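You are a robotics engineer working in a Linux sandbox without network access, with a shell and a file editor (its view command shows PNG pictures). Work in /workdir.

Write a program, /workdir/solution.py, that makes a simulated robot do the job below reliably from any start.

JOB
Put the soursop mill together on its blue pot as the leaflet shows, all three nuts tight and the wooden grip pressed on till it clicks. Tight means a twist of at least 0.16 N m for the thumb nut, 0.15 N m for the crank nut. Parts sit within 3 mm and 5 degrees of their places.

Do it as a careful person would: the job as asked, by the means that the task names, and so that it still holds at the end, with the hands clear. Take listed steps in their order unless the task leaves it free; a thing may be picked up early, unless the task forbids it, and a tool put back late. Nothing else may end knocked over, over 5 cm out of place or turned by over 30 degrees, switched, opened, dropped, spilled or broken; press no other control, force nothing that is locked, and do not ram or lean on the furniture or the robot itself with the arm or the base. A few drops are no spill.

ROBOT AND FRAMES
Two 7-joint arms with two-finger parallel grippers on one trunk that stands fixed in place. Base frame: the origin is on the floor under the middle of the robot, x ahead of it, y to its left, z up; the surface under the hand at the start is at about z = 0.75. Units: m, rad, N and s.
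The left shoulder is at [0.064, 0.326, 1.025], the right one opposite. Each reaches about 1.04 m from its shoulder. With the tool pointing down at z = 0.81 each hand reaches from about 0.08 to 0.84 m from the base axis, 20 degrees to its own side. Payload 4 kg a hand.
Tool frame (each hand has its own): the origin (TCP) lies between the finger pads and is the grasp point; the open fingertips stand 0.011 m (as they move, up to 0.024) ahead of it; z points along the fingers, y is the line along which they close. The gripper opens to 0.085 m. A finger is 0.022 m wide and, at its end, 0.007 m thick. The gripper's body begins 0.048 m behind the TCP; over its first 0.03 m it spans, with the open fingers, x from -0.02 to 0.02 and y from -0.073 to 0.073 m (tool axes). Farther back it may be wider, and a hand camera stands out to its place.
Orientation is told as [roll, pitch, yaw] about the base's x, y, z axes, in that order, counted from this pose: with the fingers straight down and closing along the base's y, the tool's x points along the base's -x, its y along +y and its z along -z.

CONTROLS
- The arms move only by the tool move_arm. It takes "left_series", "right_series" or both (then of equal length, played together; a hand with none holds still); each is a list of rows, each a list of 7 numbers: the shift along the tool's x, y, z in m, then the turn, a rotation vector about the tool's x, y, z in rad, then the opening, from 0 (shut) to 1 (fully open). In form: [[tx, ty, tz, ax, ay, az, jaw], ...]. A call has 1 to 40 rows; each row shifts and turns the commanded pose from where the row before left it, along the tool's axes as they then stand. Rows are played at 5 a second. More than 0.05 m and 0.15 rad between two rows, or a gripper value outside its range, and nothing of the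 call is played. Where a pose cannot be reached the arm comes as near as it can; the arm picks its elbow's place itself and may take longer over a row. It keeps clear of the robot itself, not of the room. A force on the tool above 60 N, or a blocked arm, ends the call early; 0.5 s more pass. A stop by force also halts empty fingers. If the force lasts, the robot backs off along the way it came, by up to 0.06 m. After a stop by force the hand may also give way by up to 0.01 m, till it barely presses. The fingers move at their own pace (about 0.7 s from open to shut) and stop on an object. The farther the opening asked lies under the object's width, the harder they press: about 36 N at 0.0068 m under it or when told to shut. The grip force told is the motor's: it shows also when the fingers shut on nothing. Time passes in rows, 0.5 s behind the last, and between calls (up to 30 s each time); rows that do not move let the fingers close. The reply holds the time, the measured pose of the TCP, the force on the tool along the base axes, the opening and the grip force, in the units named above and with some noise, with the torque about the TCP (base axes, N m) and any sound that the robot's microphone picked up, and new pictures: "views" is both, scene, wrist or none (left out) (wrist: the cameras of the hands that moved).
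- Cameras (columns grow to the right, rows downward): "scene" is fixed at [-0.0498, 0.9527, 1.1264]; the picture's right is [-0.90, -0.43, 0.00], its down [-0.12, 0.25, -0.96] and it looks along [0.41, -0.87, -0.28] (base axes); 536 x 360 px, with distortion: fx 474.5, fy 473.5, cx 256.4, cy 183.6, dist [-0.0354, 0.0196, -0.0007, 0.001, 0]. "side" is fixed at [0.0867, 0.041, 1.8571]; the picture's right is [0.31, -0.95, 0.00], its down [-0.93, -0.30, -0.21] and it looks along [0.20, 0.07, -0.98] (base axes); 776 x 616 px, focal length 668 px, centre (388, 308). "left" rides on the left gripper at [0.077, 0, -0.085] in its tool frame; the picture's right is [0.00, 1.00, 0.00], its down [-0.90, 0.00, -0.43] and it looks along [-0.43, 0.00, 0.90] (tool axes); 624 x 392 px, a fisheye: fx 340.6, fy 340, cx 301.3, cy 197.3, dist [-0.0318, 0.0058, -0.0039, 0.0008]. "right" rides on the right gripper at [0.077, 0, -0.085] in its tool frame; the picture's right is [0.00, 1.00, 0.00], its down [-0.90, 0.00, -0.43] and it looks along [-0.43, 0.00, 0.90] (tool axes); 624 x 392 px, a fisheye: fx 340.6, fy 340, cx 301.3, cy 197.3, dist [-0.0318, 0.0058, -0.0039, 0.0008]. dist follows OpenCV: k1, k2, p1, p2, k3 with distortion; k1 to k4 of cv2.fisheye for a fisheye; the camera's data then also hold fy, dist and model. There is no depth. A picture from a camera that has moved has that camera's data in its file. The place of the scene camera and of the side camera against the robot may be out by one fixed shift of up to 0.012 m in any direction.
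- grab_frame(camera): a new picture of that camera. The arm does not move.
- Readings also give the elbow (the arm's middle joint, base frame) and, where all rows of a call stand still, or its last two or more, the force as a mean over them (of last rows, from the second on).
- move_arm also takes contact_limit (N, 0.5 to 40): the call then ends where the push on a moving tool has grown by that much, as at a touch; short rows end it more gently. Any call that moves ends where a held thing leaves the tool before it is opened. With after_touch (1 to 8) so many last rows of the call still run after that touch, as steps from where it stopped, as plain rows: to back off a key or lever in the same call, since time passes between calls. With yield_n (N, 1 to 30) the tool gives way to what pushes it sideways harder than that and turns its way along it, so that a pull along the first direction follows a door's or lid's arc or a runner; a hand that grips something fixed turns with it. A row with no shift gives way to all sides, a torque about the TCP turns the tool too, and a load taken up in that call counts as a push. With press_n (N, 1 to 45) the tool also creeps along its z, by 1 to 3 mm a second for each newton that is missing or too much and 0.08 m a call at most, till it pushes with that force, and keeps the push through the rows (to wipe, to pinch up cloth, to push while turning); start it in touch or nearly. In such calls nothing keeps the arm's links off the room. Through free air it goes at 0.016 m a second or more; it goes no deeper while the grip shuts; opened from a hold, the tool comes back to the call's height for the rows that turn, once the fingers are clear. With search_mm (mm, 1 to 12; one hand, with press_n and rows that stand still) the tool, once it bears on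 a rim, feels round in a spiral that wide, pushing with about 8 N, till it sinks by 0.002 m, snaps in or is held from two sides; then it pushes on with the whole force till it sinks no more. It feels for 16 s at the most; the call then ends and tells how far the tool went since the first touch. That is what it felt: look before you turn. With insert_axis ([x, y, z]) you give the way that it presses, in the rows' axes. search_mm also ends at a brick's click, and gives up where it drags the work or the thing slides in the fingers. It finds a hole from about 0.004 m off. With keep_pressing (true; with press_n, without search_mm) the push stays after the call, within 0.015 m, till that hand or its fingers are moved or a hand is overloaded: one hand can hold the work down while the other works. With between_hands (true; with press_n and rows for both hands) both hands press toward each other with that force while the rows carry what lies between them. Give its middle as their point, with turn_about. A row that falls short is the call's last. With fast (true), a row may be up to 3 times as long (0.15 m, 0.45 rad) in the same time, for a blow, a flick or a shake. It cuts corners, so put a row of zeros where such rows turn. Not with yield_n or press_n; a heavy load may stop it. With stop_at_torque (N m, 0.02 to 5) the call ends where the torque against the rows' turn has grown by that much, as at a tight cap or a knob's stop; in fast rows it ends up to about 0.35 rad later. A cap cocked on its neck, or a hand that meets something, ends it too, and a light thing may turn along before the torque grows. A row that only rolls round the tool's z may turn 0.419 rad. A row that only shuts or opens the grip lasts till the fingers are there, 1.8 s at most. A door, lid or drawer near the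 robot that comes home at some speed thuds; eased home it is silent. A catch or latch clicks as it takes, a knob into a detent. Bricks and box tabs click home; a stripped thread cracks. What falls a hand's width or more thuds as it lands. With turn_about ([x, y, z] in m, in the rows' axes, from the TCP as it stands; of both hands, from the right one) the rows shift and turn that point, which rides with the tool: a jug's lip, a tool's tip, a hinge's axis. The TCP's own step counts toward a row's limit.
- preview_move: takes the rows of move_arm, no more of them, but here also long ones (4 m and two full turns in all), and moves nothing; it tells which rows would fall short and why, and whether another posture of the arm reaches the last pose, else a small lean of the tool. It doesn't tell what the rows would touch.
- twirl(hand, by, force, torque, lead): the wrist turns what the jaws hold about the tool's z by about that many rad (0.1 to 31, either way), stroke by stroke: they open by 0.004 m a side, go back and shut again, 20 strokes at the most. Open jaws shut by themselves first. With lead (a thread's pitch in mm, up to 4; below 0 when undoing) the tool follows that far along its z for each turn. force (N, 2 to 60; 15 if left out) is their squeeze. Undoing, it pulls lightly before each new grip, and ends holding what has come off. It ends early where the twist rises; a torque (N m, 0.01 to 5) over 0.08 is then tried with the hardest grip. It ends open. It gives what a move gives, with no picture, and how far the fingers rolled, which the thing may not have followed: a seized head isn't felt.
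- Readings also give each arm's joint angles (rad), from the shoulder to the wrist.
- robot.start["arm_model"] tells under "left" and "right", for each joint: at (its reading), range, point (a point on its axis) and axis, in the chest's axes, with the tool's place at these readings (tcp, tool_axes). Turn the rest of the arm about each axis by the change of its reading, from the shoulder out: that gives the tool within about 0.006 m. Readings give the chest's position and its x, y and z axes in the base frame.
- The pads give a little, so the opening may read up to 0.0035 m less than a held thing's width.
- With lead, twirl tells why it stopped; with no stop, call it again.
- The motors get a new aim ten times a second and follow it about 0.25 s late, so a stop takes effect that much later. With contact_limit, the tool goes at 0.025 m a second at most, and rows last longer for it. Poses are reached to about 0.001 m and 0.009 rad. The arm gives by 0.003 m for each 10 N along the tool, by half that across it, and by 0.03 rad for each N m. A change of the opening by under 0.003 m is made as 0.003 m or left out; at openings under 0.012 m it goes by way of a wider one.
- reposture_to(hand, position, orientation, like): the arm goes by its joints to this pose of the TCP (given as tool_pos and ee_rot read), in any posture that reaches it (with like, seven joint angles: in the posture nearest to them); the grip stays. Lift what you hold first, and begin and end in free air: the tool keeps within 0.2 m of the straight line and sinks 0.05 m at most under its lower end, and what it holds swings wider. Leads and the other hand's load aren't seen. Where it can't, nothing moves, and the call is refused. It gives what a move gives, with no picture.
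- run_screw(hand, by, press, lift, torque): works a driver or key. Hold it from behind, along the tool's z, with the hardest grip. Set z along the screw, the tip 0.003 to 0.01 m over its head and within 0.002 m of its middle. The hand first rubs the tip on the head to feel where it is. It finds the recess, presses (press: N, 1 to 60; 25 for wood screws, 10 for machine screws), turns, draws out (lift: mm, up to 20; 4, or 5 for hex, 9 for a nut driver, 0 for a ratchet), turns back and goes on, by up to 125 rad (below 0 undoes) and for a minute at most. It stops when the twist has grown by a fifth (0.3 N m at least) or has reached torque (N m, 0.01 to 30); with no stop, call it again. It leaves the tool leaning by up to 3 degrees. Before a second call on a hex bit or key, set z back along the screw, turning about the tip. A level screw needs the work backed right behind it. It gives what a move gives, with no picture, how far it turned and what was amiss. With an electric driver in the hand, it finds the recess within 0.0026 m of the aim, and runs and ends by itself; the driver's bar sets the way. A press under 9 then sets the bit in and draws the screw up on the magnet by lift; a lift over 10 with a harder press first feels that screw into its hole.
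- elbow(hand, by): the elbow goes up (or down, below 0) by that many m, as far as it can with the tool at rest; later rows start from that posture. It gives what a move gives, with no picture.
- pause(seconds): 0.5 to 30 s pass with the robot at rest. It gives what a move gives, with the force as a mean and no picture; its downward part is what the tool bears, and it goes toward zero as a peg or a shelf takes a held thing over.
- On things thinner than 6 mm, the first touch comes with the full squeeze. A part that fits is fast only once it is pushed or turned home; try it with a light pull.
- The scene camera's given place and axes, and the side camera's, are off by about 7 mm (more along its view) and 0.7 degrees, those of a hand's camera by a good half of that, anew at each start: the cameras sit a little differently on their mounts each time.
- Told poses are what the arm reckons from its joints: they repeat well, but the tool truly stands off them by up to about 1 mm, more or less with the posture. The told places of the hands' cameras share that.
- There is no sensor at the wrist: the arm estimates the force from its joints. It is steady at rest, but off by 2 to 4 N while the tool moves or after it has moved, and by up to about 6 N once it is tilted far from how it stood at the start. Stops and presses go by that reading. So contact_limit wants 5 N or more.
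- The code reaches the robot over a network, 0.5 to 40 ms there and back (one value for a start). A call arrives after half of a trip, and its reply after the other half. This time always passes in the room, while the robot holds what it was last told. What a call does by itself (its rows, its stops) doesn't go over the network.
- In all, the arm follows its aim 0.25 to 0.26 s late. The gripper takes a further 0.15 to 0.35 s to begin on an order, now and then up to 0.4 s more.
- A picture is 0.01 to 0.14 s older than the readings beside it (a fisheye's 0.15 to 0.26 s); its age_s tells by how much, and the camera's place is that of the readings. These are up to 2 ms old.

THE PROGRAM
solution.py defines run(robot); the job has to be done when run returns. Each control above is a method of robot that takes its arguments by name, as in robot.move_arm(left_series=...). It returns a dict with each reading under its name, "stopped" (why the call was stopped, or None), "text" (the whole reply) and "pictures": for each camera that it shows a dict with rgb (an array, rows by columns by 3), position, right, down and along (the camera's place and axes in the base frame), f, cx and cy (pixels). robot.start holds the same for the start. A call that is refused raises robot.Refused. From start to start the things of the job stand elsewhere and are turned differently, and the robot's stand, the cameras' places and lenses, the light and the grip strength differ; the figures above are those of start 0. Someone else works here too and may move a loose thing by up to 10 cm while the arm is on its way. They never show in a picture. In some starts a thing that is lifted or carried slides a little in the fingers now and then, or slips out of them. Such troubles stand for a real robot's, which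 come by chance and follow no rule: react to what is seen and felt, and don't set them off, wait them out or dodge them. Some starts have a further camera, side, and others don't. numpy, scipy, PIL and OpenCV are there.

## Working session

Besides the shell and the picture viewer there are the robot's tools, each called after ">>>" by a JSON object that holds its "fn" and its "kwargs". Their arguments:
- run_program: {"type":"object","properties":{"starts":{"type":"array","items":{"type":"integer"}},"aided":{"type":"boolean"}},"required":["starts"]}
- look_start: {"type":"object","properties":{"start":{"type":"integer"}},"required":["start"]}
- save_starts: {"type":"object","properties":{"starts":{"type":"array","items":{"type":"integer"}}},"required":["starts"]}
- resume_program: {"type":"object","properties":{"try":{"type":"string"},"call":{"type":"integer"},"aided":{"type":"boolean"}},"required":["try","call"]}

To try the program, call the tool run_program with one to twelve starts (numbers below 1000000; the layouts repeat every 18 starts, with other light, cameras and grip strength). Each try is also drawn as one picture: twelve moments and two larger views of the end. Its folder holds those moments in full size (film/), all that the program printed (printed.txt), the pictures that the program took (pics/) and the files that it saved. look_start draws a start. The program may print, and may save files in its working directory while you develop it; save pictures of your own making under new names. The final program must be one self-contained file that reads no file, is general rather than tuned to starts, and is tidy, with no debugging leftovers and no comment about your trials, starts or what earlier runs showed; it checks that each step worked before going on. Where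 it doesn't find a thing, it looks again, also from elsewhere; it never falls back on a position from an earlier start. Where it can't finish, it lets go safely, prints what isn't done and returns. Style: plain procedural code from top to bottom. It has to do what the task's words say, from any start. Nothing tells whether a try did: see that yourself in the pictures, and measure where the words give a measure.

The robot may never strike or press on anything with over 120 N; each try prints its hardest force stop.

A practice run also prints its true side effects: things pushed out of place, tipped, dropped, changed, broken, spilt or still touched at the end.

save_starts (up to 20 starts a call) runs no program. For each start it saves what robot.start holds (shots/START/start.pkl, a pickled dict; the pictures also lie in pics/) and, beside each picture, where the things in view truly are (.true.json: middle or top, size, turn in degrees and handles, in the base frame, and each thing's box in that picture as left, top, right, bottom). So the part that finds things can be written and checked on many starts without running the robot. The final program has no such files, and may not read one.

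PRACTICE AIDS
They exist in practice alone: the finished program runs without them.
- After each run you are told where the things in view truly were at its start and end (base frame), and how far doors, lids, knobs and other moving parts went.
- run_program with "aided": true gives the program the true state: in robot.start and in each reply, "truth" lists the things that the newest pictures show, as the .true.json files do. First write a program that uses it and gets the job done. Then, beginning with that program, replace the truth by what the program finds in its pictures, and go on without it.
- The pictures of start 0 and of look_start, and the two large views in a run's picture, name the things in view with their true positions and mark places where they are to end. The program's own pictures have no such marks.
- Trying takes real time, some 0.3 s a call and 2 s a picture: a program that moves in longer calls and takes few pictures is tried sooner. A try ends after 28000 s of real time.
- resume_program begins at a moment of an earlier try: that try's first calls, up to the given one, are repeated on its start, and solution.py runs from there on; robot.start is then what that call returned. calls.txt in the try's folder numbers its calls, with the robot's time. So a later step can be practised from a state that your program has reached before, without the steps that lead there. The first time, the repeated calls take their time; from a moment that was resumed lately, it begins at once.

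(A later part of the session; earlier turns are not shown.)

>>> {"fn": "run_program", "kwargs": {"starts": [73,77,78,79,82,83,85,86,87,88,89,98], "aided": true}}

```text
start 73: the program ran to its end; ended at 2317 s after 1054 calls; force stops 0; side effects: none; picture: runs/039_start73/film.png
truly, at the start (base frame, m): enamel catch pot middle [0.512, 0.049, 0.785], turned 8.0 degrees; mill hopper middle [0.547, 0.44, 0.799], turned -109.0 degrees; sieve disc middle [0.365, 0.286, 0.768], turned -91.0 degrees; red paddle rotor middle [0.606, -0.364, 0.802], turned -133.0 degrees; coil spring middle [0.546, -0.188, 0.769], turned 45.0 degrees; brass bush middle [0.262, -0.316, 0.761], turned 104.0 degrees; bridge bar middle [0.307, -0.275, 0.771], turned -85.0 degrees; crank arm middle [0.308, -0.109, 0.76], turned -5.0 degrees; thumb nut middle [0.48, 0.258, 0.766], turned -156.0 degrees; thumb nut middle [0.299, 0.385, 0.761], turned 153.0 degrees; crank nut middle [0.403, -0.122, 0.764], turned 154.0 degrees; wooden crank grip middle [0.529, -0.136, 0.771], turned -119.0 degrees; soursop mill leaflet middle [0.745, 0.083, 0.883], turned -92.0 degrees; soursop mill parts board middle [0.416, -0.265, 0.764], turned -85.0 degrees; soursop mill parts board middle [0.462, 0.344, 0.754], turned -91.0 degrees
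truly, at the end (base frame, m): enamel catch pot middle [0.509, 0.05, 0.785], turned 8.0 degrees; mill hopper middle [0.508, 0.051, 0.841], turned 67.0 degrees; sieve disc middle [0.509, 0.05, 0.814], turned -105.0 degrees; red paddle rotor middle [0.51, 0.051, 0.861], turned -111.0 degrees; coil spring middle [0.509, 0.051, 0.845], turned 45.0 degrees; brass bush middle [0.51, 0.051, 0.861], turned 66.0 degrees; bridge bar middle [0.509, 0.051, 0.869], turned 67.0 degrees; crank arm middle [0.521, 0.078, 0.904], turned 67.0 degrees; thumb nut middle [0.543, 0.134, 0.88], turned -177.0 degrees; thumb nut middle [0.474, -0.032, 0.88], turned 137.0 degrees; crank nut middle [0.51, 0.053, 0.911], turned 166.0 degrees; wooden crank grip middle [0.532, 0.104, 0.921], turned 138.0 degrees; soursop mill parts board middle [0.416, -0.265, 0.764], turned -85.0 degrees; soursop mill parts board middle [0.462, 0.344, 0.754], turned -91.0 degrees
Trouble: the crank is no longer where it was.
The mill is together.

start 77: the program ran to its end; ended at 2099 s after 940 calls; force stops 0; side effects: none; picture: runs/039_start77/film.png
truly, at the start (base frame, m): enamel catch pot middle [0.539, 0.138, 0.785], turned -27.0 degrees; mill hopper middle [0.563, 0.524, 0.799], turned 80.0 degrees; sieve disc middle [0.348, 0.403, 0.768], turned 23.0 degrees; red paddle rotor middle [0.61, -0.327, 0.801], turned 159.0 degrees; coil spring middle [0.594, -0.162, 0.769], turned -53.0 degrees; brass bush middle [0.552, -0.205, 0.763], turned -79.0 degrees; bridge bar middle [0.357, -0.17, 0.771], turned -88.0 degrees; crank arm middle [0.428, -0.103, 0.776], turned -8.0 degrees; thumb nut middle [0.424, 0.573, 0.766], turned 2.0 degrees; thumb nut middle [0.556,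 0.346, 0.766], turned -111.0 degrees; crank nut middle [0.538, -0.019, 0.762], turned -177.0 degrees; wooden crank grip middle [0.546, -0.102, 0.771], turned -73.0 degrees; soursop mill parts board middle [0.467, -0.166, 0.764], turned -88.0 degrees; soursop mill parts board middle [0.489, 0.472, 0.754], turned -92.0 degrees; soursop mill leaflet middle [0.787, 0.114, 0.883], turned -90.0 degrees
truly, at the end (base frame, m): enamel catch pot middle [0.538, 0.139, 0.785], turned -29.0 degrees; mill hopper middle [0.539, 0.138, 0.841], turned 76.0 degrees; sieve disc middle [0.539, 0.139, 0.814], turned 24.0 degrees; red paddle rotor middle [0.539, 0.14, 0.861], turned -104.0 degrees; coil spring middle [0.539, 0.14, 0.845], turned -60.0 degrees; brass bush middle [0.539, 0.14, 0.861], turned -33.0 degrees; bridge bar middle [0.539, 0.139, 0.869], turned 76.0 degrees; crank arm middle [0.546, 0.167, 0.905], turned 75.0 degrees; thumb nut middle [0.517, 0.051, 0.88], turned -14.0 degrees; thumb nut middle [0.561, 0.226, 0.88], turned -118.0 degrees; crank nut middle [0.539, 0.14, 0.911], turned -146.0 degrees; wooden crank grip middle [0.553, 0.194, 0.923], turned -133.0 degrees; soursop mill parts board middle [0.489, 0.472, 0.754], turned -92.0 degrees
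Trouble: the second thumb nut is no longer where it was.
The mill is together.

start 78: the program ran to its end; ended at 1469 s after 915 calls; force stops 0; side effects: none; picture: runs/039_start78/film.png
truly, at the start (base frame, m): enamel catch pot middle [0.529, 0.101, 0.785], turned -33.0 degrees; mill hopper middle [0.531, 0.422, 0.799], turned 77.0 degrees; sieve disc middle [0.36, 0.342, 0.768], turned -88.0 degrees; red paddle rotor middle [0.627, -0.307, 0.809], turned 85.0 degrees; coil spring middle [0.649, -0.227, 0.758], turned 91.0 degrees; brass bush middle [0.63, -0.069, 0.755], turned 4.0 degrees; bridge bar middle [0.364, -0.24, 0.771], turned -87.0 degrees; crank arm middle [0.466, -0.357, 0.773], turned 0.0 degrees; thumb nut middle [0.366, 0.532, 0.766], turned -167.0 degrees; thumb nut middle [0.342, 0.481, 0.766], turned 71.0 degrees; crank nut middle [0.422, -0.07, 0.759], turned -83.0 degrees; wooden crank grip middle [0.579, -0.15, 0.771], turned 37.0 degrees; soursop mill parts board middle [0.473, -0.235, 0.764], turned -87.0 degrees; soursop mill parts board middle [0.452, 0.406, 0.754], turned -88.0 degrees
truly, at the end (base frame, m): enamel catch pot middle [0.529, 0.101, 0.785], turned -33.0 degrees; mill hopper middle [0.529, 0.102, 0.841], turned 78.0 degrees; sieve disc middle [0.528, 0.103, 0.814], turned -87.0 degrees; red paddle rotor middle [0.529, 0.103, 0.861], turned 83.0 degrees; coil spring middle [0.529, 0.104, 0.845], turned -152.0 degrees; brass bush middle [0.528, 0.103, 0.861], turned -9.0 degrees; bridge bar middle [0.539, 0.076, 0.869], turned 50.0 degrees; crank arm middle [0.466, -0.357, 0.773], turned 0.0 degrees; thumb nut middle [0.366, 0.532, 0.766], turned -167.0 degrees; thumb nut middle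 [0.342, 0.481, 0.766], turned 71.0 degrees; crank nut middle [0.422, -0.07, 0.759], turned -83.0 degrees; wooden crank grip middle [0.572, -0.139, 0.779], turned -52.0 degrees; soursop mill parts board middle [0.452, 0.406, 0.754], turned -88.0 degrees; soursop mill parts board middle [0.473, -0.235, 0.764], turned -87.0 degrees
Trouble: the right hand fell short of [ 0.58 -0.22  0.83].
Trouble: the bar slipped out of the fingers.
Trouble: the bar was not found.
Trouble: the bar was not found.
Trouble: the bar was not found.
Trouble: the bar was not found.
Trouble: the bar was not found.
Trouble: the bar was not found.
Trouble: the bar was not found.
Not done: bar, first thumb nut, second thumb nut, crank, crank nut, grip.

start 79: the program ran to its end; ended at 2049 s after 879 calls; force stops 0; side effects: none; picture: runs/039_start79/film.png
truly, at the start (base frame, m): enamel catch pot middle [0.604, -0.033, 0.785], turned 157.0 degrees; mill hopper middle [0.674, 0.348, 0.799], turned 53.0 degrees; sieve disc middle [0.448, 0.152, 0.768], turned -160.0 degrees; red paddle rotor middle [0.697, -0.42, 0.808], turned 69.0 degrees; coil spring middle [0.483, -0.432, 0.769], turned -4.0 degrees; brass bush middle [0.589, -0.496, 0.763], turned 125.0 degrees; bridge bar middle [0.461, -0.344, 0.771], turned -101.0 degrees; crank arm middle [0.403, -0.352, 0.77], turned 96.0 degrees; thumb nut middle [0.46, 0.327, 0.766], turned -80.0 degrees; thumb nut middle [0.502, 0.326, 0.766], turned -13.0 degrees; crank nut middle [0.517, -0.363, 0.767], turned -11.0 degrees; wooden crank grip middle [0.693, -0.333, 0.771], turned -129.0 degrees; soursop mill parts board middle [0.57, -0.364, 0.764], turned -101.0 degrees; soursop mill parts board middle [0.586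, 0.253, 0.754], turned -80.0 degrees
truly, at the end (base frame, m): enamel catch pot middle [0.602, -0.033, 0.785], turned 156.0 degrees; mill hopper middle [0.6, -0.033, 0.841], turned -113.0 degrees; sieve disc middle [0.6, -0.033, 0.814], turned -170.0 degrees; red paddle rotor middle [0.6, -0.032, 0.861], turned 67.0 degrees; coil spring middle [0.601, -0.032, 0.845], turned 12.0 degrees; brass bush middle [0.6, -0.031, 0.861], turned 120.0 degrees; bridge bar middle [0.6, -0.032, 0.869], turned -113.0 degrees; crank arm middle [0.611, -0.005, 0.905], turned 66.0 degrees; thumb nut middle [0.565, -0.115, 0.88], turned -84.0 degrees; thumb nut middle [0.636, 0.05, 0.88], turned -31.0 degrees; crank nut middle [0.6, -0.031, 0.911], turned -18.0 degrees; wooden crank grip middle [0.623, 0.021, 0.922], turned 0.0 degrees; soursop mill parts board middle [0.57, -0.364, 0.764], turned -101.0 degrees
The mill is together.

start 82: the program ran to its end; ended at 2015 s after 879 calls; force stops 0; side effects: none; picture: runs/039_start82/film.png
truly, at the start (base frame, m): enamel catch pot middle [0.444, 0.064, 0.785], turned -85.0 degrees; mill hopper middle [0.506, 0.327, 0.799], turned -95.0 degrees; sieve disc middle [0.266, 0.304, 0.768], turned 92.0 degrees; red paddle rotor middle [0.615, -0.285, 0.801], turned 75.0 degrees; coil spring middle [0.482, -0.372, 0.758], turned -178.0 degrees; brass bush middle [0.272, -0.069, 0.755], turned 5.0 degrees; bridge bar middle [0.315, -0.221, 0.771], turned -88.0 degrees; crank arm middle [0.391, -0.147, 0.783], turned 90.0 degrees; thumb nut middle [0.371, 0.492, 0.766], turned -21.0 degrees; thumb nut middle [0.372, 0.347, 0.766], turned -168.0 degrees; crank nut middle [0.44, -0.342, 0.767], turned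 -8.0 degrees; wooden crank grip middle [0.542, -0.119, 0.771], turned 77.0 degrees; soursop mill parts board middle [0.42, 0.392, 0.754], turned -100.0 degrees; soursop mill parts board middle [0.425, -0.217, 0.764], turned -88.0 degrees; soursop mill leaflet middle [0.743, 0.007, 0.883], turned -90.0 degrees
truly, at the end (base frame, m): enamel catch pot middle [0.437, 0.067, 0.785], turned -88.0 degrees; mill hopper middle [0.436, 0.067, 0.841], turned -115.0 degrees; sieve disc middle [0.436, 0.066, 0.814], turned 90.0 degrees; red paddle rotor middle [0.436, 0.067, 0.861], turned 65.0 degrees; coil spring middle [0.436, 0.067, 0.845], turned 105.0 degrees; brass bush middle [0.436, 0.067, 0.861], turned 63.0 degrees; bridge bar middle [0.435, 0.067, 0.869], turned 65.0 degrees; crank arm middle [0.448, 0.094, 0.904], turned 65.0 degrees; thumb nut middle [0.474, 0.148, 0.88], turned -53.0 degrees; thumb nut middle [0.398, -0.015, 0.88], turned -174.0 degrees; crank nut middle [0.436, 0.069, 0.911], turned -49.0 degrees; wooden crank grip middle [0.46, 0.12, 0.921], turned -9.0 degrees; soursop mill parts board middle [0.42, 0.392, 0.754], turned -100.0 degrees; soursop mill parts board middle [0.425, -0.217, 0.764], turned -88.0 degrees
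The mill is together.

start 83: the program ran to its end; ended at 2747 s after 1219 calls; force stops 0; side effects: none; picture: runs/039_start83/film.png
truly, at the start (base frame, m): enamel catch pot middle [0.458, 0.059, 0.785], turned -71.0 degrees; mill hopper middle [0.55, 0.39, 0.799], turned -102.0 degrees; sieve disc middle [0.383, 0.291, 0.768], turned -88.0 degrees; red paddle rotor middle [0.59, -0.398, 0.808], turned 4.0 degrees; coil spring middle [0.419, -0.12, 0.761], turned 46.0 degrees; brass bush middle [0.467, -0.272, 0.763], turned -137.0 degrees; bridge bar middle [0.398, -0.278, 0.771], turned -88.0 degrees; crank arm middle [0.338, -0.201, 0.768], turned -91.0 degrees; thumb nut middle [0.401, 0.477, 0.766], turned 169.0 degrees; thumb nut middle [0.64, 0.22, 0.761], turned -111.0 degrees; crank nut middle [0.63, -0.283, 0.767], turned 107.0 degrees; wooden crank grip middle [0.481, -0.204, 0.771], turned -115.0 degrees; soursop mill parts board middle [0.508, -0.274, 0.764], turned -88.0 degrees; soursop mill parts board middle [0.475, 0.354, 0.754], turned -88.0 degrees; soursop mill leaflet middle [0.773, 0.107, 0.883], turned -91.0 degrees
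truly, at the end (base frame, m): enamel catch pot middle [0.468, 0.059, 0.785], turned -75.0 degrees; mill hopper middle [0.469, 0.059, 0.841], turned -157.0 degrees; sieve disc middle [0.468, 0.058, 0.814], turned -140.0 degrees; red paddle rotor middle [0.469, 0.059, 0.861], turned 32.0 degrees; coil spring middle [0.469, 0.059, 0.845], turned 79.0 degrees; brass bush middle [0.469, 0.059, 0.861], turned -146.0 degrees; bridge bar middle [0.469, 0.059, 0.869], turned 23.0 degrees; crank arm middle [0.495, 0.074, 0.904], turned 29.0 degrees; thumb nut middle [0.552, 0.094, 0.88], turned 93.0 degrees; thumb nut middle [0.386, 0.024, 0.88], turned 68.0 degrees; crank nut middle [0.471, 0.06, 0.911], turned 84.0 degrees; wooden crank grip middle [0.52, 0.088, 0.921], turned -173.0 degrees; soursop mill parts board middle [0.508, -0.274, 0.764], turned -88.0 degrees; soursop mill parts board middle [0.475, 0.354, 0.754], turned -88.0 degrees
Trouble: the first thumb nut fell off its thread.
Trouble: the second thumb nut fell off its thread.
Trouble: the second thumb nut fell off its thread.
Trouble: the second thumb nut fell off its thread.
Trouble: the mill was not found.
Trouble: the mill was not found.
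Trouble: the mill was not found.
Trouble: the mill was not found.
Trouble: the mill was not found.
Not done: crank along the bar.

start 85: the program ran to its end; ended at 2048 s after 905 calls; force stops 0; side effects: none; picture: runs/039_start85/film.png
truly, at the start (base frame, m): enamel catch pot middle [0.405, 0.134, 0.785], turned -16.0 degrees; mill hopper middle [0.531, 0.505, 0.799], turned 175.0 degrees; sieve disc middle [0.353, 0.37, 0.768], turned -87.0 degrees; red paddle rotor middle [0.489, -0.228, 0.809], turned 5.0 degrees; coil spring middle [0.465, -0.356, 0.761], turned 50.0 degrees; brass bush middle [0.532, -0.101, 0.763], turned -175.0 degrees; bridge bar middle [0.321, -0.191, 0.771], turned -87.0 degrees; crank arm middle [0.572, -0.046, 0.773], turned 63.0 degrees; thumb nut middle [0.299, 0.456, 0.766], turned 77.0 degrees; thumb nut middle [0.376, 0.529, 0.766], turned -162.0 degrees; crank nut middle [0.557, -0.148, 0.767], turned -178.0 degrees; wooden crank grip middle [0.371, -0.177, 0.771], turned -66.0 degrees; soursop mill parts board middle [0.431, -0.185, 0.764], turned -87.0 degrees; soursop mill leaflet middle [0.72, 0.091, 0.883], turned -90.0 degrees; soursop mill parts board middle [0.446, 0.434, 0.754], turned -87.0 degrees
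truly, at the end (base frame, m): enamel catch pot middle [0.399, 0.136, 0.785], turned -19.0 degrees; mill hopper middle [0.399, 0.137, 0.841], turned -112.0 degrees; sieve disc middle [0.399, 0.137, 0.814], turned -102.0 degrees; red paddle rotor middle [0.399, 0.138, 0.861], turned 71.0 degrees; coil spring middle [0.399, 0.137, 0.845], turned 46.0 degrees; brass bush middle [0.4, 0.138, 0.861], turned 178.0 degrees; bridge bar middle [0.399, 0.138, 0.869], turned 68.0 degrees; crank arm middle [0.41, 0.164, 0.904], turned 68.0 degrees; thumb nut middle [0.432, 0.221, 0.88], turned 51.0 degrees; thumb nut middle [0.366, 0.054, 0.88], turned 176.0 degrees; crank nut middle [0.4, 0.139, 0.911], turned 152.0 degrees; wooden crank grip middle [0.421, 0.191, 0.922], turned 96.0 degrees; soursop mill parts board middle [0.446, 0.434, 0.754], turned -87.0 degrees; soursop mill parts board middle [0.431, -0.185, 0.764], turned -87.0 degrees
The mill is together.

start 86: the program ran to its end; ended at 2055 s after 913 calls; force stops 0; side effects: none; picture: runs/039_start86/film.png
truly, at the start (base frame, m): enamel catch pot middle [0.496, 0.053, 0.785], turned -63.0 degrees; mill hopper middle [0.551, 0.284, 0.799], turned 165.0 degrees; sieve disc middle [0.335, 0.28, 0.768], turned 154.0 degrees; red paddle rotor middle [0.528, -0.403, 0.809], turned 127.0 degrees; coil spring middle [0.344, -0.347, 0.769], turned -169.0 degrees; brass bush middle [0.428, -0.347, 0.763], turned -79.0 degrees; bridge bar middle [0.382, -0.293, 0.771], turned -85.0 degrees; crank arm middle [0.622, -0.254, 0.773], turned -172.0 degrees; thumb nut middle [0.4, 0.471, 0.766], turned -63.0 degrees; thumb nut middle [0.314, 0.442, 0.761], turned -116.0 degrees; crank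 nut middle [0.577, -0.156, 0.767], turned 167.0 degrees; wooden crank grip middle [0.628, -0.335, 0.771], turned 153.0 degrees; soursop mill parts board middle [0.492, -0.284, 0.764], turned -85.0 degrees; soursop mill parts board middle [0.478, 0.357, 0.754], turned -90.0 degrees
truly, at the end (base frame, m): enamel catch pot middle [0.496, 0.054, 0.785], turned -65.0 degrees; mill hopper middle [0.497, 0.053, 0.841], turned 61.0 degrees; sieve disc middle [0.497, 0.052, 0.814], turned 136.0 degrees; red paddle rotor middle [0.497, 0.053, 0.861], turned 61.0 degrees; coil spring middle [0.497, 0.053, 0.845], turned 172.0 degrees; brass bush middle [0.498, 0.053, 0.861], turned -97.0 degrees; bridge bar middle [0.498, 0.053, 0.869], turned 61.0 degrees; crank arm middle [0.511, 0.079, 0.904], turned 60.0 degrees; thumb nut middle [0.541, 0.131, 0.88], turned -90.0 degrees; thumb nut middle [0.453, -0.026, 0.88], turned -80.0 degrees; crank nut middle [0.498, 0.055, 0.911], turned 155.0 degrees; wooden crank grip middle [0.525, 0.104, 0.921], turned 91.0 degrees; soursop mill parts board middle [0.492, -0.284, 0.764], turned -85.0 degrees; soursop mill parts board middle [0.478, 0.357, 0.754], turned -90.0 degrees
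Trouble: the bar slipped out of the fingers.
The mill is together.

start 87: the program ran to its end; ended at 2170 s after 977 calls; force stops 0; side effects: none; picture: runs/039_start87/film.png
truly, at the start (base frame, m): enamel catch pot middle [0.567, -0.018, 0.785], turned -180.0 degrees; mill hopper middle [0.516, 0.365, 0.799], turned -103.0 degrees; sieve disc middle [0.373, 0.101, 0.767], turned 110.0 degrees; red paddle rotor middle [0.634, -0.455, 0.8], turned 82.0 degrees; coil spring middle [0.459, -0.246, 0.758], turned -180.0 degrees; brass bush middle [0.607, -0.262, 0.76], turned 142.0 degrees; bridge bar middle [0.342, -0.397, 0.771], turned -89.0 degrees; crank arm middle [0.598, -0.296, 0.773], turned 29.0 degrees; thumb nut middle [0.375, 0.368, 0.766], turned -144.0 degrees; thumb nut middle [0.356, 0.318, 0.766], turned 79.0 degrees; crank nut middle [0.478, -0.389, 0.767], turned 98.0 degrees; wooden crank grip middle [0.426, -0.475, 0.771], turned -61.0 degrees; soursop mill parts board middle [0.452, -0.396, 0.764], turned -89.0 degrees; soursop mill parts board middle [0.509, 0.251, 0.754], turned -86.0 degrees; soursop mill leaflet middle [0.793, -0.039, 0.883], turned -90.0 degrees
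truly, at the end (base frame, m): enamel catch pot middle [0.559, -0.014, 0.785], turned 174.0 degrees; mill hopper middle [0.558, -0.013, 0.841], turned 51.0 degrees; sieve disc middle [0.558, -0.014, 0.814], turned 82.0 degrees; red paddle rotor middle [0.559, -0.013, 0.861], turned 52.0 degrees; coil spring middle [0.558, -0.013, 0.845], turned 28.0 degrees; brass bush middle [0.559, -0.013, 0.861], turned 93.0 degrees; bridge bar middle [0.559, -0.013, 0.869], turned 50.0 degrees; crank arm middle [0.578, 0.01, 0.904], turned 50.0 degrees; thumb nut middle [0.501, -0.083, 0.88], turned -174.0 degrees; thumb nut middle [0.615, 0.056, 0.88], turned 24.0 degrees; crank nut middle [0.56, -0.012, 0.911], turned 71.0 degrees; wooden crank grip middle [0.596, 0.031, 0.922], turned -93.0 degrees; soursop mill parts board middle [0.452, -0.396, 0.764], turned -89.0 degrees
The mill is together.

start 88: the program ran to its end; ended at 2027 s after 895 calls; force stops 0; side effects: none; picture: runs/039_start88/film.png
truly, at the start (base frame, m): enamel catch pot middle [0.588, 0.017, 0.785], turned -125.0 degrees; mill hopper middle [0.654, 0.338, 0.799], turned -36.0 degrees; sieve disc middle [0.43, 0.227, 0.768], turned -90.0 degrees; red paddle rotor middle [0.672, -0.454, 0.809], turned -62.0 degrees; coil spring middle [0.466, -0.292, 0.769], turned -62.0 degrees; brass bush middle [0.401, -0.168, 0.755], turned -118.0 degrees; bridge bar middle [0.419, -0.328, 0.771], turned -91.0 degrees; crank arm middle [0.343, -0.398, 0.76], turned -90.0 degrees; thumb nut middle [0.418, 0.431, 0.761], turned 33.0 degrees; thumb nut middle [0.402, 0.322, 0.766], turned 57.0 degrees; crank nut middle [0.527, -0.242, 0.767], turned -110.0 degrees; wooden crank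 grip middle [0.633, -0.246, 0.771], turned 100.0 degrees; soursop mill parts board middle [0.525, 0.287, 0.754], turned -90.0 degrees; soursop mill parts board middle [0.529, -0.33, 0.764], turned -91.0 degrees; soursop mill leaflet middle [0.836, -0.07, 0.883], turned -88.0 degrees
truly, at the end (base frame, m): enamel catch pot middle [0.587, 0.018, 0.785], turned -127.0 degrees; mill hopper middle [0.587, 0.017, 0.841], turned -120.0 degrees; sieve disc middle [0.587, 0.015, 0.814], turned -98.0 degrees; red paddle rotor middle [0.588, 0.017, 0.861], turned -120.0 degrees; coil spring middle [0.588, 0.015, 0.845], turned -124.0 degrees; brass bush middle [0.588, 0.016, 0.861], turned -62.0 degrees; bridge bar middle [0.587, 0.016, 0.869], turned -120.0 degrees; crank arm middle [0.602, 0.042, 0.904], turned 59.0 degrees; thumb nut middle [0.541, -0.061, 0.88], turned -121.0 degrees; thumb nut middle [0.632, 0.094, 0.88], turned 33.0 degrees; crank nut middle [0.588, 0.018, 0.911], turned -130.0 degrees; wooden crank grip middle [0.617, 0.066, 0.921], turned -162.0 degrees; soursop mill parts board middle [0.529, -0.33, 0.764], turned -91.0 degrees
The mill is together.

start 89: the program ran to its end; ended at 2237 s after 1026 calls; force stops 0; side effects: none; picture: runs/039_start89/film.png
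truly, at the start (base frame, m): enamel catch pot middle [0.638, 0.036, 0.785], turned 10.0 degrees; mill hopper middle [0.665, 0.459, 0.799], turned -27.0 degrees; sieve disc middle [0.443, 0.245, 0.768], turned 130.0 degrees; red paddle rotor middle [0.72, -0.296, 0.809], turned -174.0 degrees; coil spring middle [0.586, -0.294, 0.769], turned 4.0 degrees; brass bush middle [0.647, -0.241, 0.763], turned -169.0 degrees; bridge bar middle [0.48, -0.303, 0.771], turned -81.0 degrees; crank arm middle [0.591, -0.203, 0.776], turned 31.0 degrees; thumb nut middle [0.496, 0.47, 0.766], turned 45.0 degrees; thumb nut middle [0.504, 0.419, 0.766], turned 69.0 degrees; crank nut middle [0.711, -0.179, 0.767], turned -19.0 degrees; wooden crank grip middle [0.61, -0.353, 0.771], turned -171.0 degrees; soursop mill parts board middle [0.589, -0.286, 0.764], turned -81.0 degrees; soursop mill parts board middle [0.584, 0.352, 0.754], turned -86.0 degrees
truly, at the end (base frame, m): enamel catch pot middle [0.635, 0.035, 0.785], turned 9.0 degrees; mill hopper middle [0.636, 0.035, 0.841], turned -103.0 degrees; sieve disc middle [0.637, 0.035, 0.814], turned 132.0 degrees; red paddle rotor middle [0.637, 0.035, 0.861], turned -97.0 degrees; coil spring middle [0.637, 0.034, 0.845], turned -58.0 degrees; brass bush middle [0.637, 0.035, 0.861], turned 179.0 degrees; bridge bar middle [0.636, 0.034, 0.869], turned 77.0 degrees; crank arm middle [0.641, 0.063, 0.905], turned 82.0 degrees; thumb nut middle [0.656, 0.123, 0.88], turned 29.0 degrees; thumb nut middle [0.616, -0.053, 0.88], turned -7.0 degrees; crank nut middle [0.637, 0.035, 0.911], turned -47.0 degrees; wooden crank grip middle [0.712, -0.041, 0.763], turned 122.0 degrees
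Trouble: the grip slipped out of the fingers.
Trouble: there is no way to take the grip.
Trouble: there is no way to take the grip.
Trouble: there is no way to take the grip.
Trouble: there is no way to take the grip.
Trouble: there is no way to take the grip.
Trouble: there is no way to take the grip.
Trouble: there is no way to take the grip.
Not done: grip.

start 98: the program ran to its end; ended at 2070 s after 888 calls; force stops 0; side effects: none; picture: runs/039_start98/film.png
truly, at the start (base frame, m): enamel catch pot middle [0.557, 0.14, 0.785], turned 15.0 degrees; mill hopper middle [0.581, 0.379, 0.799], turned 90.0 degrees; sieve disc middle [0.332, 0.252, 0.765], turned 135.0 degrees; red paddle rotor middle [0.608, -0.38, 0.8], turned -3.0 degrees; coil spring middle [0.407, -0.069, 0.761], turned -178.0 degrees; brass bush middle [0.486, -0.319, 0.763], turned -109.0 degrees; bridge bar middle [0.367, -0.235, 0.771], turned -86.0 degrees; crank arm middle [0.46, -0.279, 0.768], turned 23.0 degrees; thumb nut middle [0.353, 0.477, 0.762], turned 96.0 degrees; thumb nut middle [0.438, 0.513, 0.766], turned 21.0 degrees; crank nut middle [0.587, -0.109, 0.767], turned 179.0 degrees; wooden crank grip middle [0.619, -0.229, 0.771], turned 36.0 degrees; soursop mill parts board middle [0.476, -0.228, 0.764], turned -86.0 degrees; soursop mill parts board middle [0.51, 0.407, 0.754], turned -95.0 degrees
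truly, at the end (base frame, m): enamel catch pot middle [0.562, 0.137, 0.785], turned 6.0 degrees; mill hopper middle [0.562, 0.138, 0.841], turned -121.0 degrees; sieve disc middle [0.562, 0.138, 0.814], turned 99.0 degrees; red paddle rotor middle [0.563, 0.139, 0.861], turned 59.0 degrees; coil spring middle [0.563, 0.139, 0.845], turned 92.0 degrees; brass bush middle [0.563, 0.139, 0.861], turned -159.0 degrees; bridge bar middle [0.562, 0.139, 0.869], turned 59.0 degrees; crank arm middle [0.578, 0.163, 0.905], turned 57.0 degrees; thumb nut middle [0.516, 0.061, 0.88], turned 62.0 degrees; thumb nut middle [0.609, 0.215, 0.88], turned -19.0 degrees; crank nut middle [0.564, 0.14, 0.911], turned 95.0 degrees; wooden crank grip middle [0.594, 0.187, 0.922], turned -32.0 degrees; soursop mill parts board middle [0.476, -0.228, 0.764], turned -86.0 degrees; soursop mill parts board middle [0.51, 0.407, 0.754], turned -95.0 degrees
The mill is together.
```

```bash
cd /workdir && ls runs | tail -15 && cat tmp/sum.py | head -40 && wc -l src/*
```

```text
038_start80
038_start81
038_start84
039_start73
039_start77
039_start78
039_start79
039_start82
039_start83
039_start85
039_start86
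039_start87
039_start88
039_start89
039_start98
# compact digest of run logs: python3 tmp/sum.py 016 [parts...]
import sys,glob,re,numpy as np
def nums(s): return np.array([float(x) for x in re.findall(r'-?\d+\.?\d*',s)])
for d in sorted(glob.glob('/workdir/runs/'+sys.argv[1]+'*')):
    out=[]; cur=''; ref=None; part=''
    for l in open(d+'/log.txt'):
        c=l[1:l.index(' ')] if l.startswith('[') else ''; b=l[l.index(']')+1:].strip() if l.startswith('[') else ''
        if b.startswith('CHECKPOINT'):
            n=b.split()[1]; ref=None; k=n.partition('_')[2]
            if k and k==part: cur+=f' |{c}'
            else: out.append(cur); cur=f' {n[:14]}:'; part=k
        elif b.startswith('recognise'):
            m=re.match(r'recognise (.*?) \[.*?\] (\S+) .*tilt (\S+)@.*?(TRUE-ME (\[.*\]) tilt (\d+))?( yaw \S+)?$',b)
            if m and (m[1].replace(' ','_')==part or not part):
                t=re.search(r'TRUE-ME (\[.*\]) tilt (\d+)',b); e=np.linalg.norm(nums(t[1])) if t else 0
                cur+=f' R{m[2][1:]}'+(f't{float(m[3]):.0f}' if float(m[3])>3 else '')+(f'(e{e:.0f})' if e>2 else '')+(f'(T{t[2]})' if t and abs(int(t[2])-float(m[3]))>5 else '')
        elif b.startswith('take '): m=re.search(r'lean (\d+) tooltilt (\d+)',b); cur+=f' take{c}'+(f'/L{m[1]}' if m[1]!='0' else '')
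        elif b.startswith('taken'):
            v=nums(b); cur+=f'(off {v[2]:.1f},{v[4]:.1f})' if abs(v[2])>1 or abs(v[4])>1.2 else ''
        elif b.startswith('SLIDE'): cur+=' '+b
        elif b.startswith('set_down'): cur+=' down'; ref=None
        elif b.startswith('lower'):
            v=nums(b[b.index('short'):]); cur+=f' {v[0]:.1f}'+('' if ref is None else f'@{v[1]-ref[0]:.1f},{v[2]-ref[1]:.1f}'); ref=v[1:3] if ref is None else ref
        elif b.startswith('twirl '):
            v=re.search(r'rolled: (\S+)',b); cur+=f' tw{float(v[1]):.1f}'+'!'*('torque asked' in b)+'?'*('nothing' in b or 'too hard' in b) if v else ' tw?'
        elif b.startswith('inhand'):
            v=nums(b[b.index('score'):]); cur+=f' h{v[0]:.1f}/{v[1]:.0f}' if (v[0]<0.35 or (v[1]>3 and 'take' not in cur[-12:])) else ''
        elif b.startswith('onseat'):
            v=nums(b[b.index('score'):]); cur+=f' S{v[0]:.2f}'+(f'({np.hypot(v[1],v[2]):.1f},{v[3]:.1f},t{v[4]:.0f})' if v[0]>0.25 else '')
        elif b.startswith(('FENCE','STRADDLE','PRESSED','TURN','DETOUR')): cur+=' '+b[:13]
        elif b.startswith('stock'): cur+=' STOCK'
        elif b.startswith('FIND MILL'): cur+=' FINDMILL'
        elif b.startswith('PRINT'): cur+=f' <{c} {b[b.find(":")+2:][:60]}>'
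        elif b.startswith('REFUSED'): cur+=' REFUSED'
        if 'heard' in b: cur+=f' *{c}'+re.search(r'heard: (\w+)',b)[1]
    print(d.split('/')[-1])
    for o in out+[cur]:
        if o and (len(sys.argv)<3 or any(a in o[:20] for a in sys.argv[2:])): print(o[:420])
   96 src/a_head.py
  100 src/b_shape.py
   68 src/c_parts.py
   69 src/d_vision.py
   62 src/e_fit.py
  373 src/f_arm.py
   96 src/g_look.py
  333 src/h_find.py
  247 src/i_grasp.py
  423 src/j_steps.py
 1867 total
```

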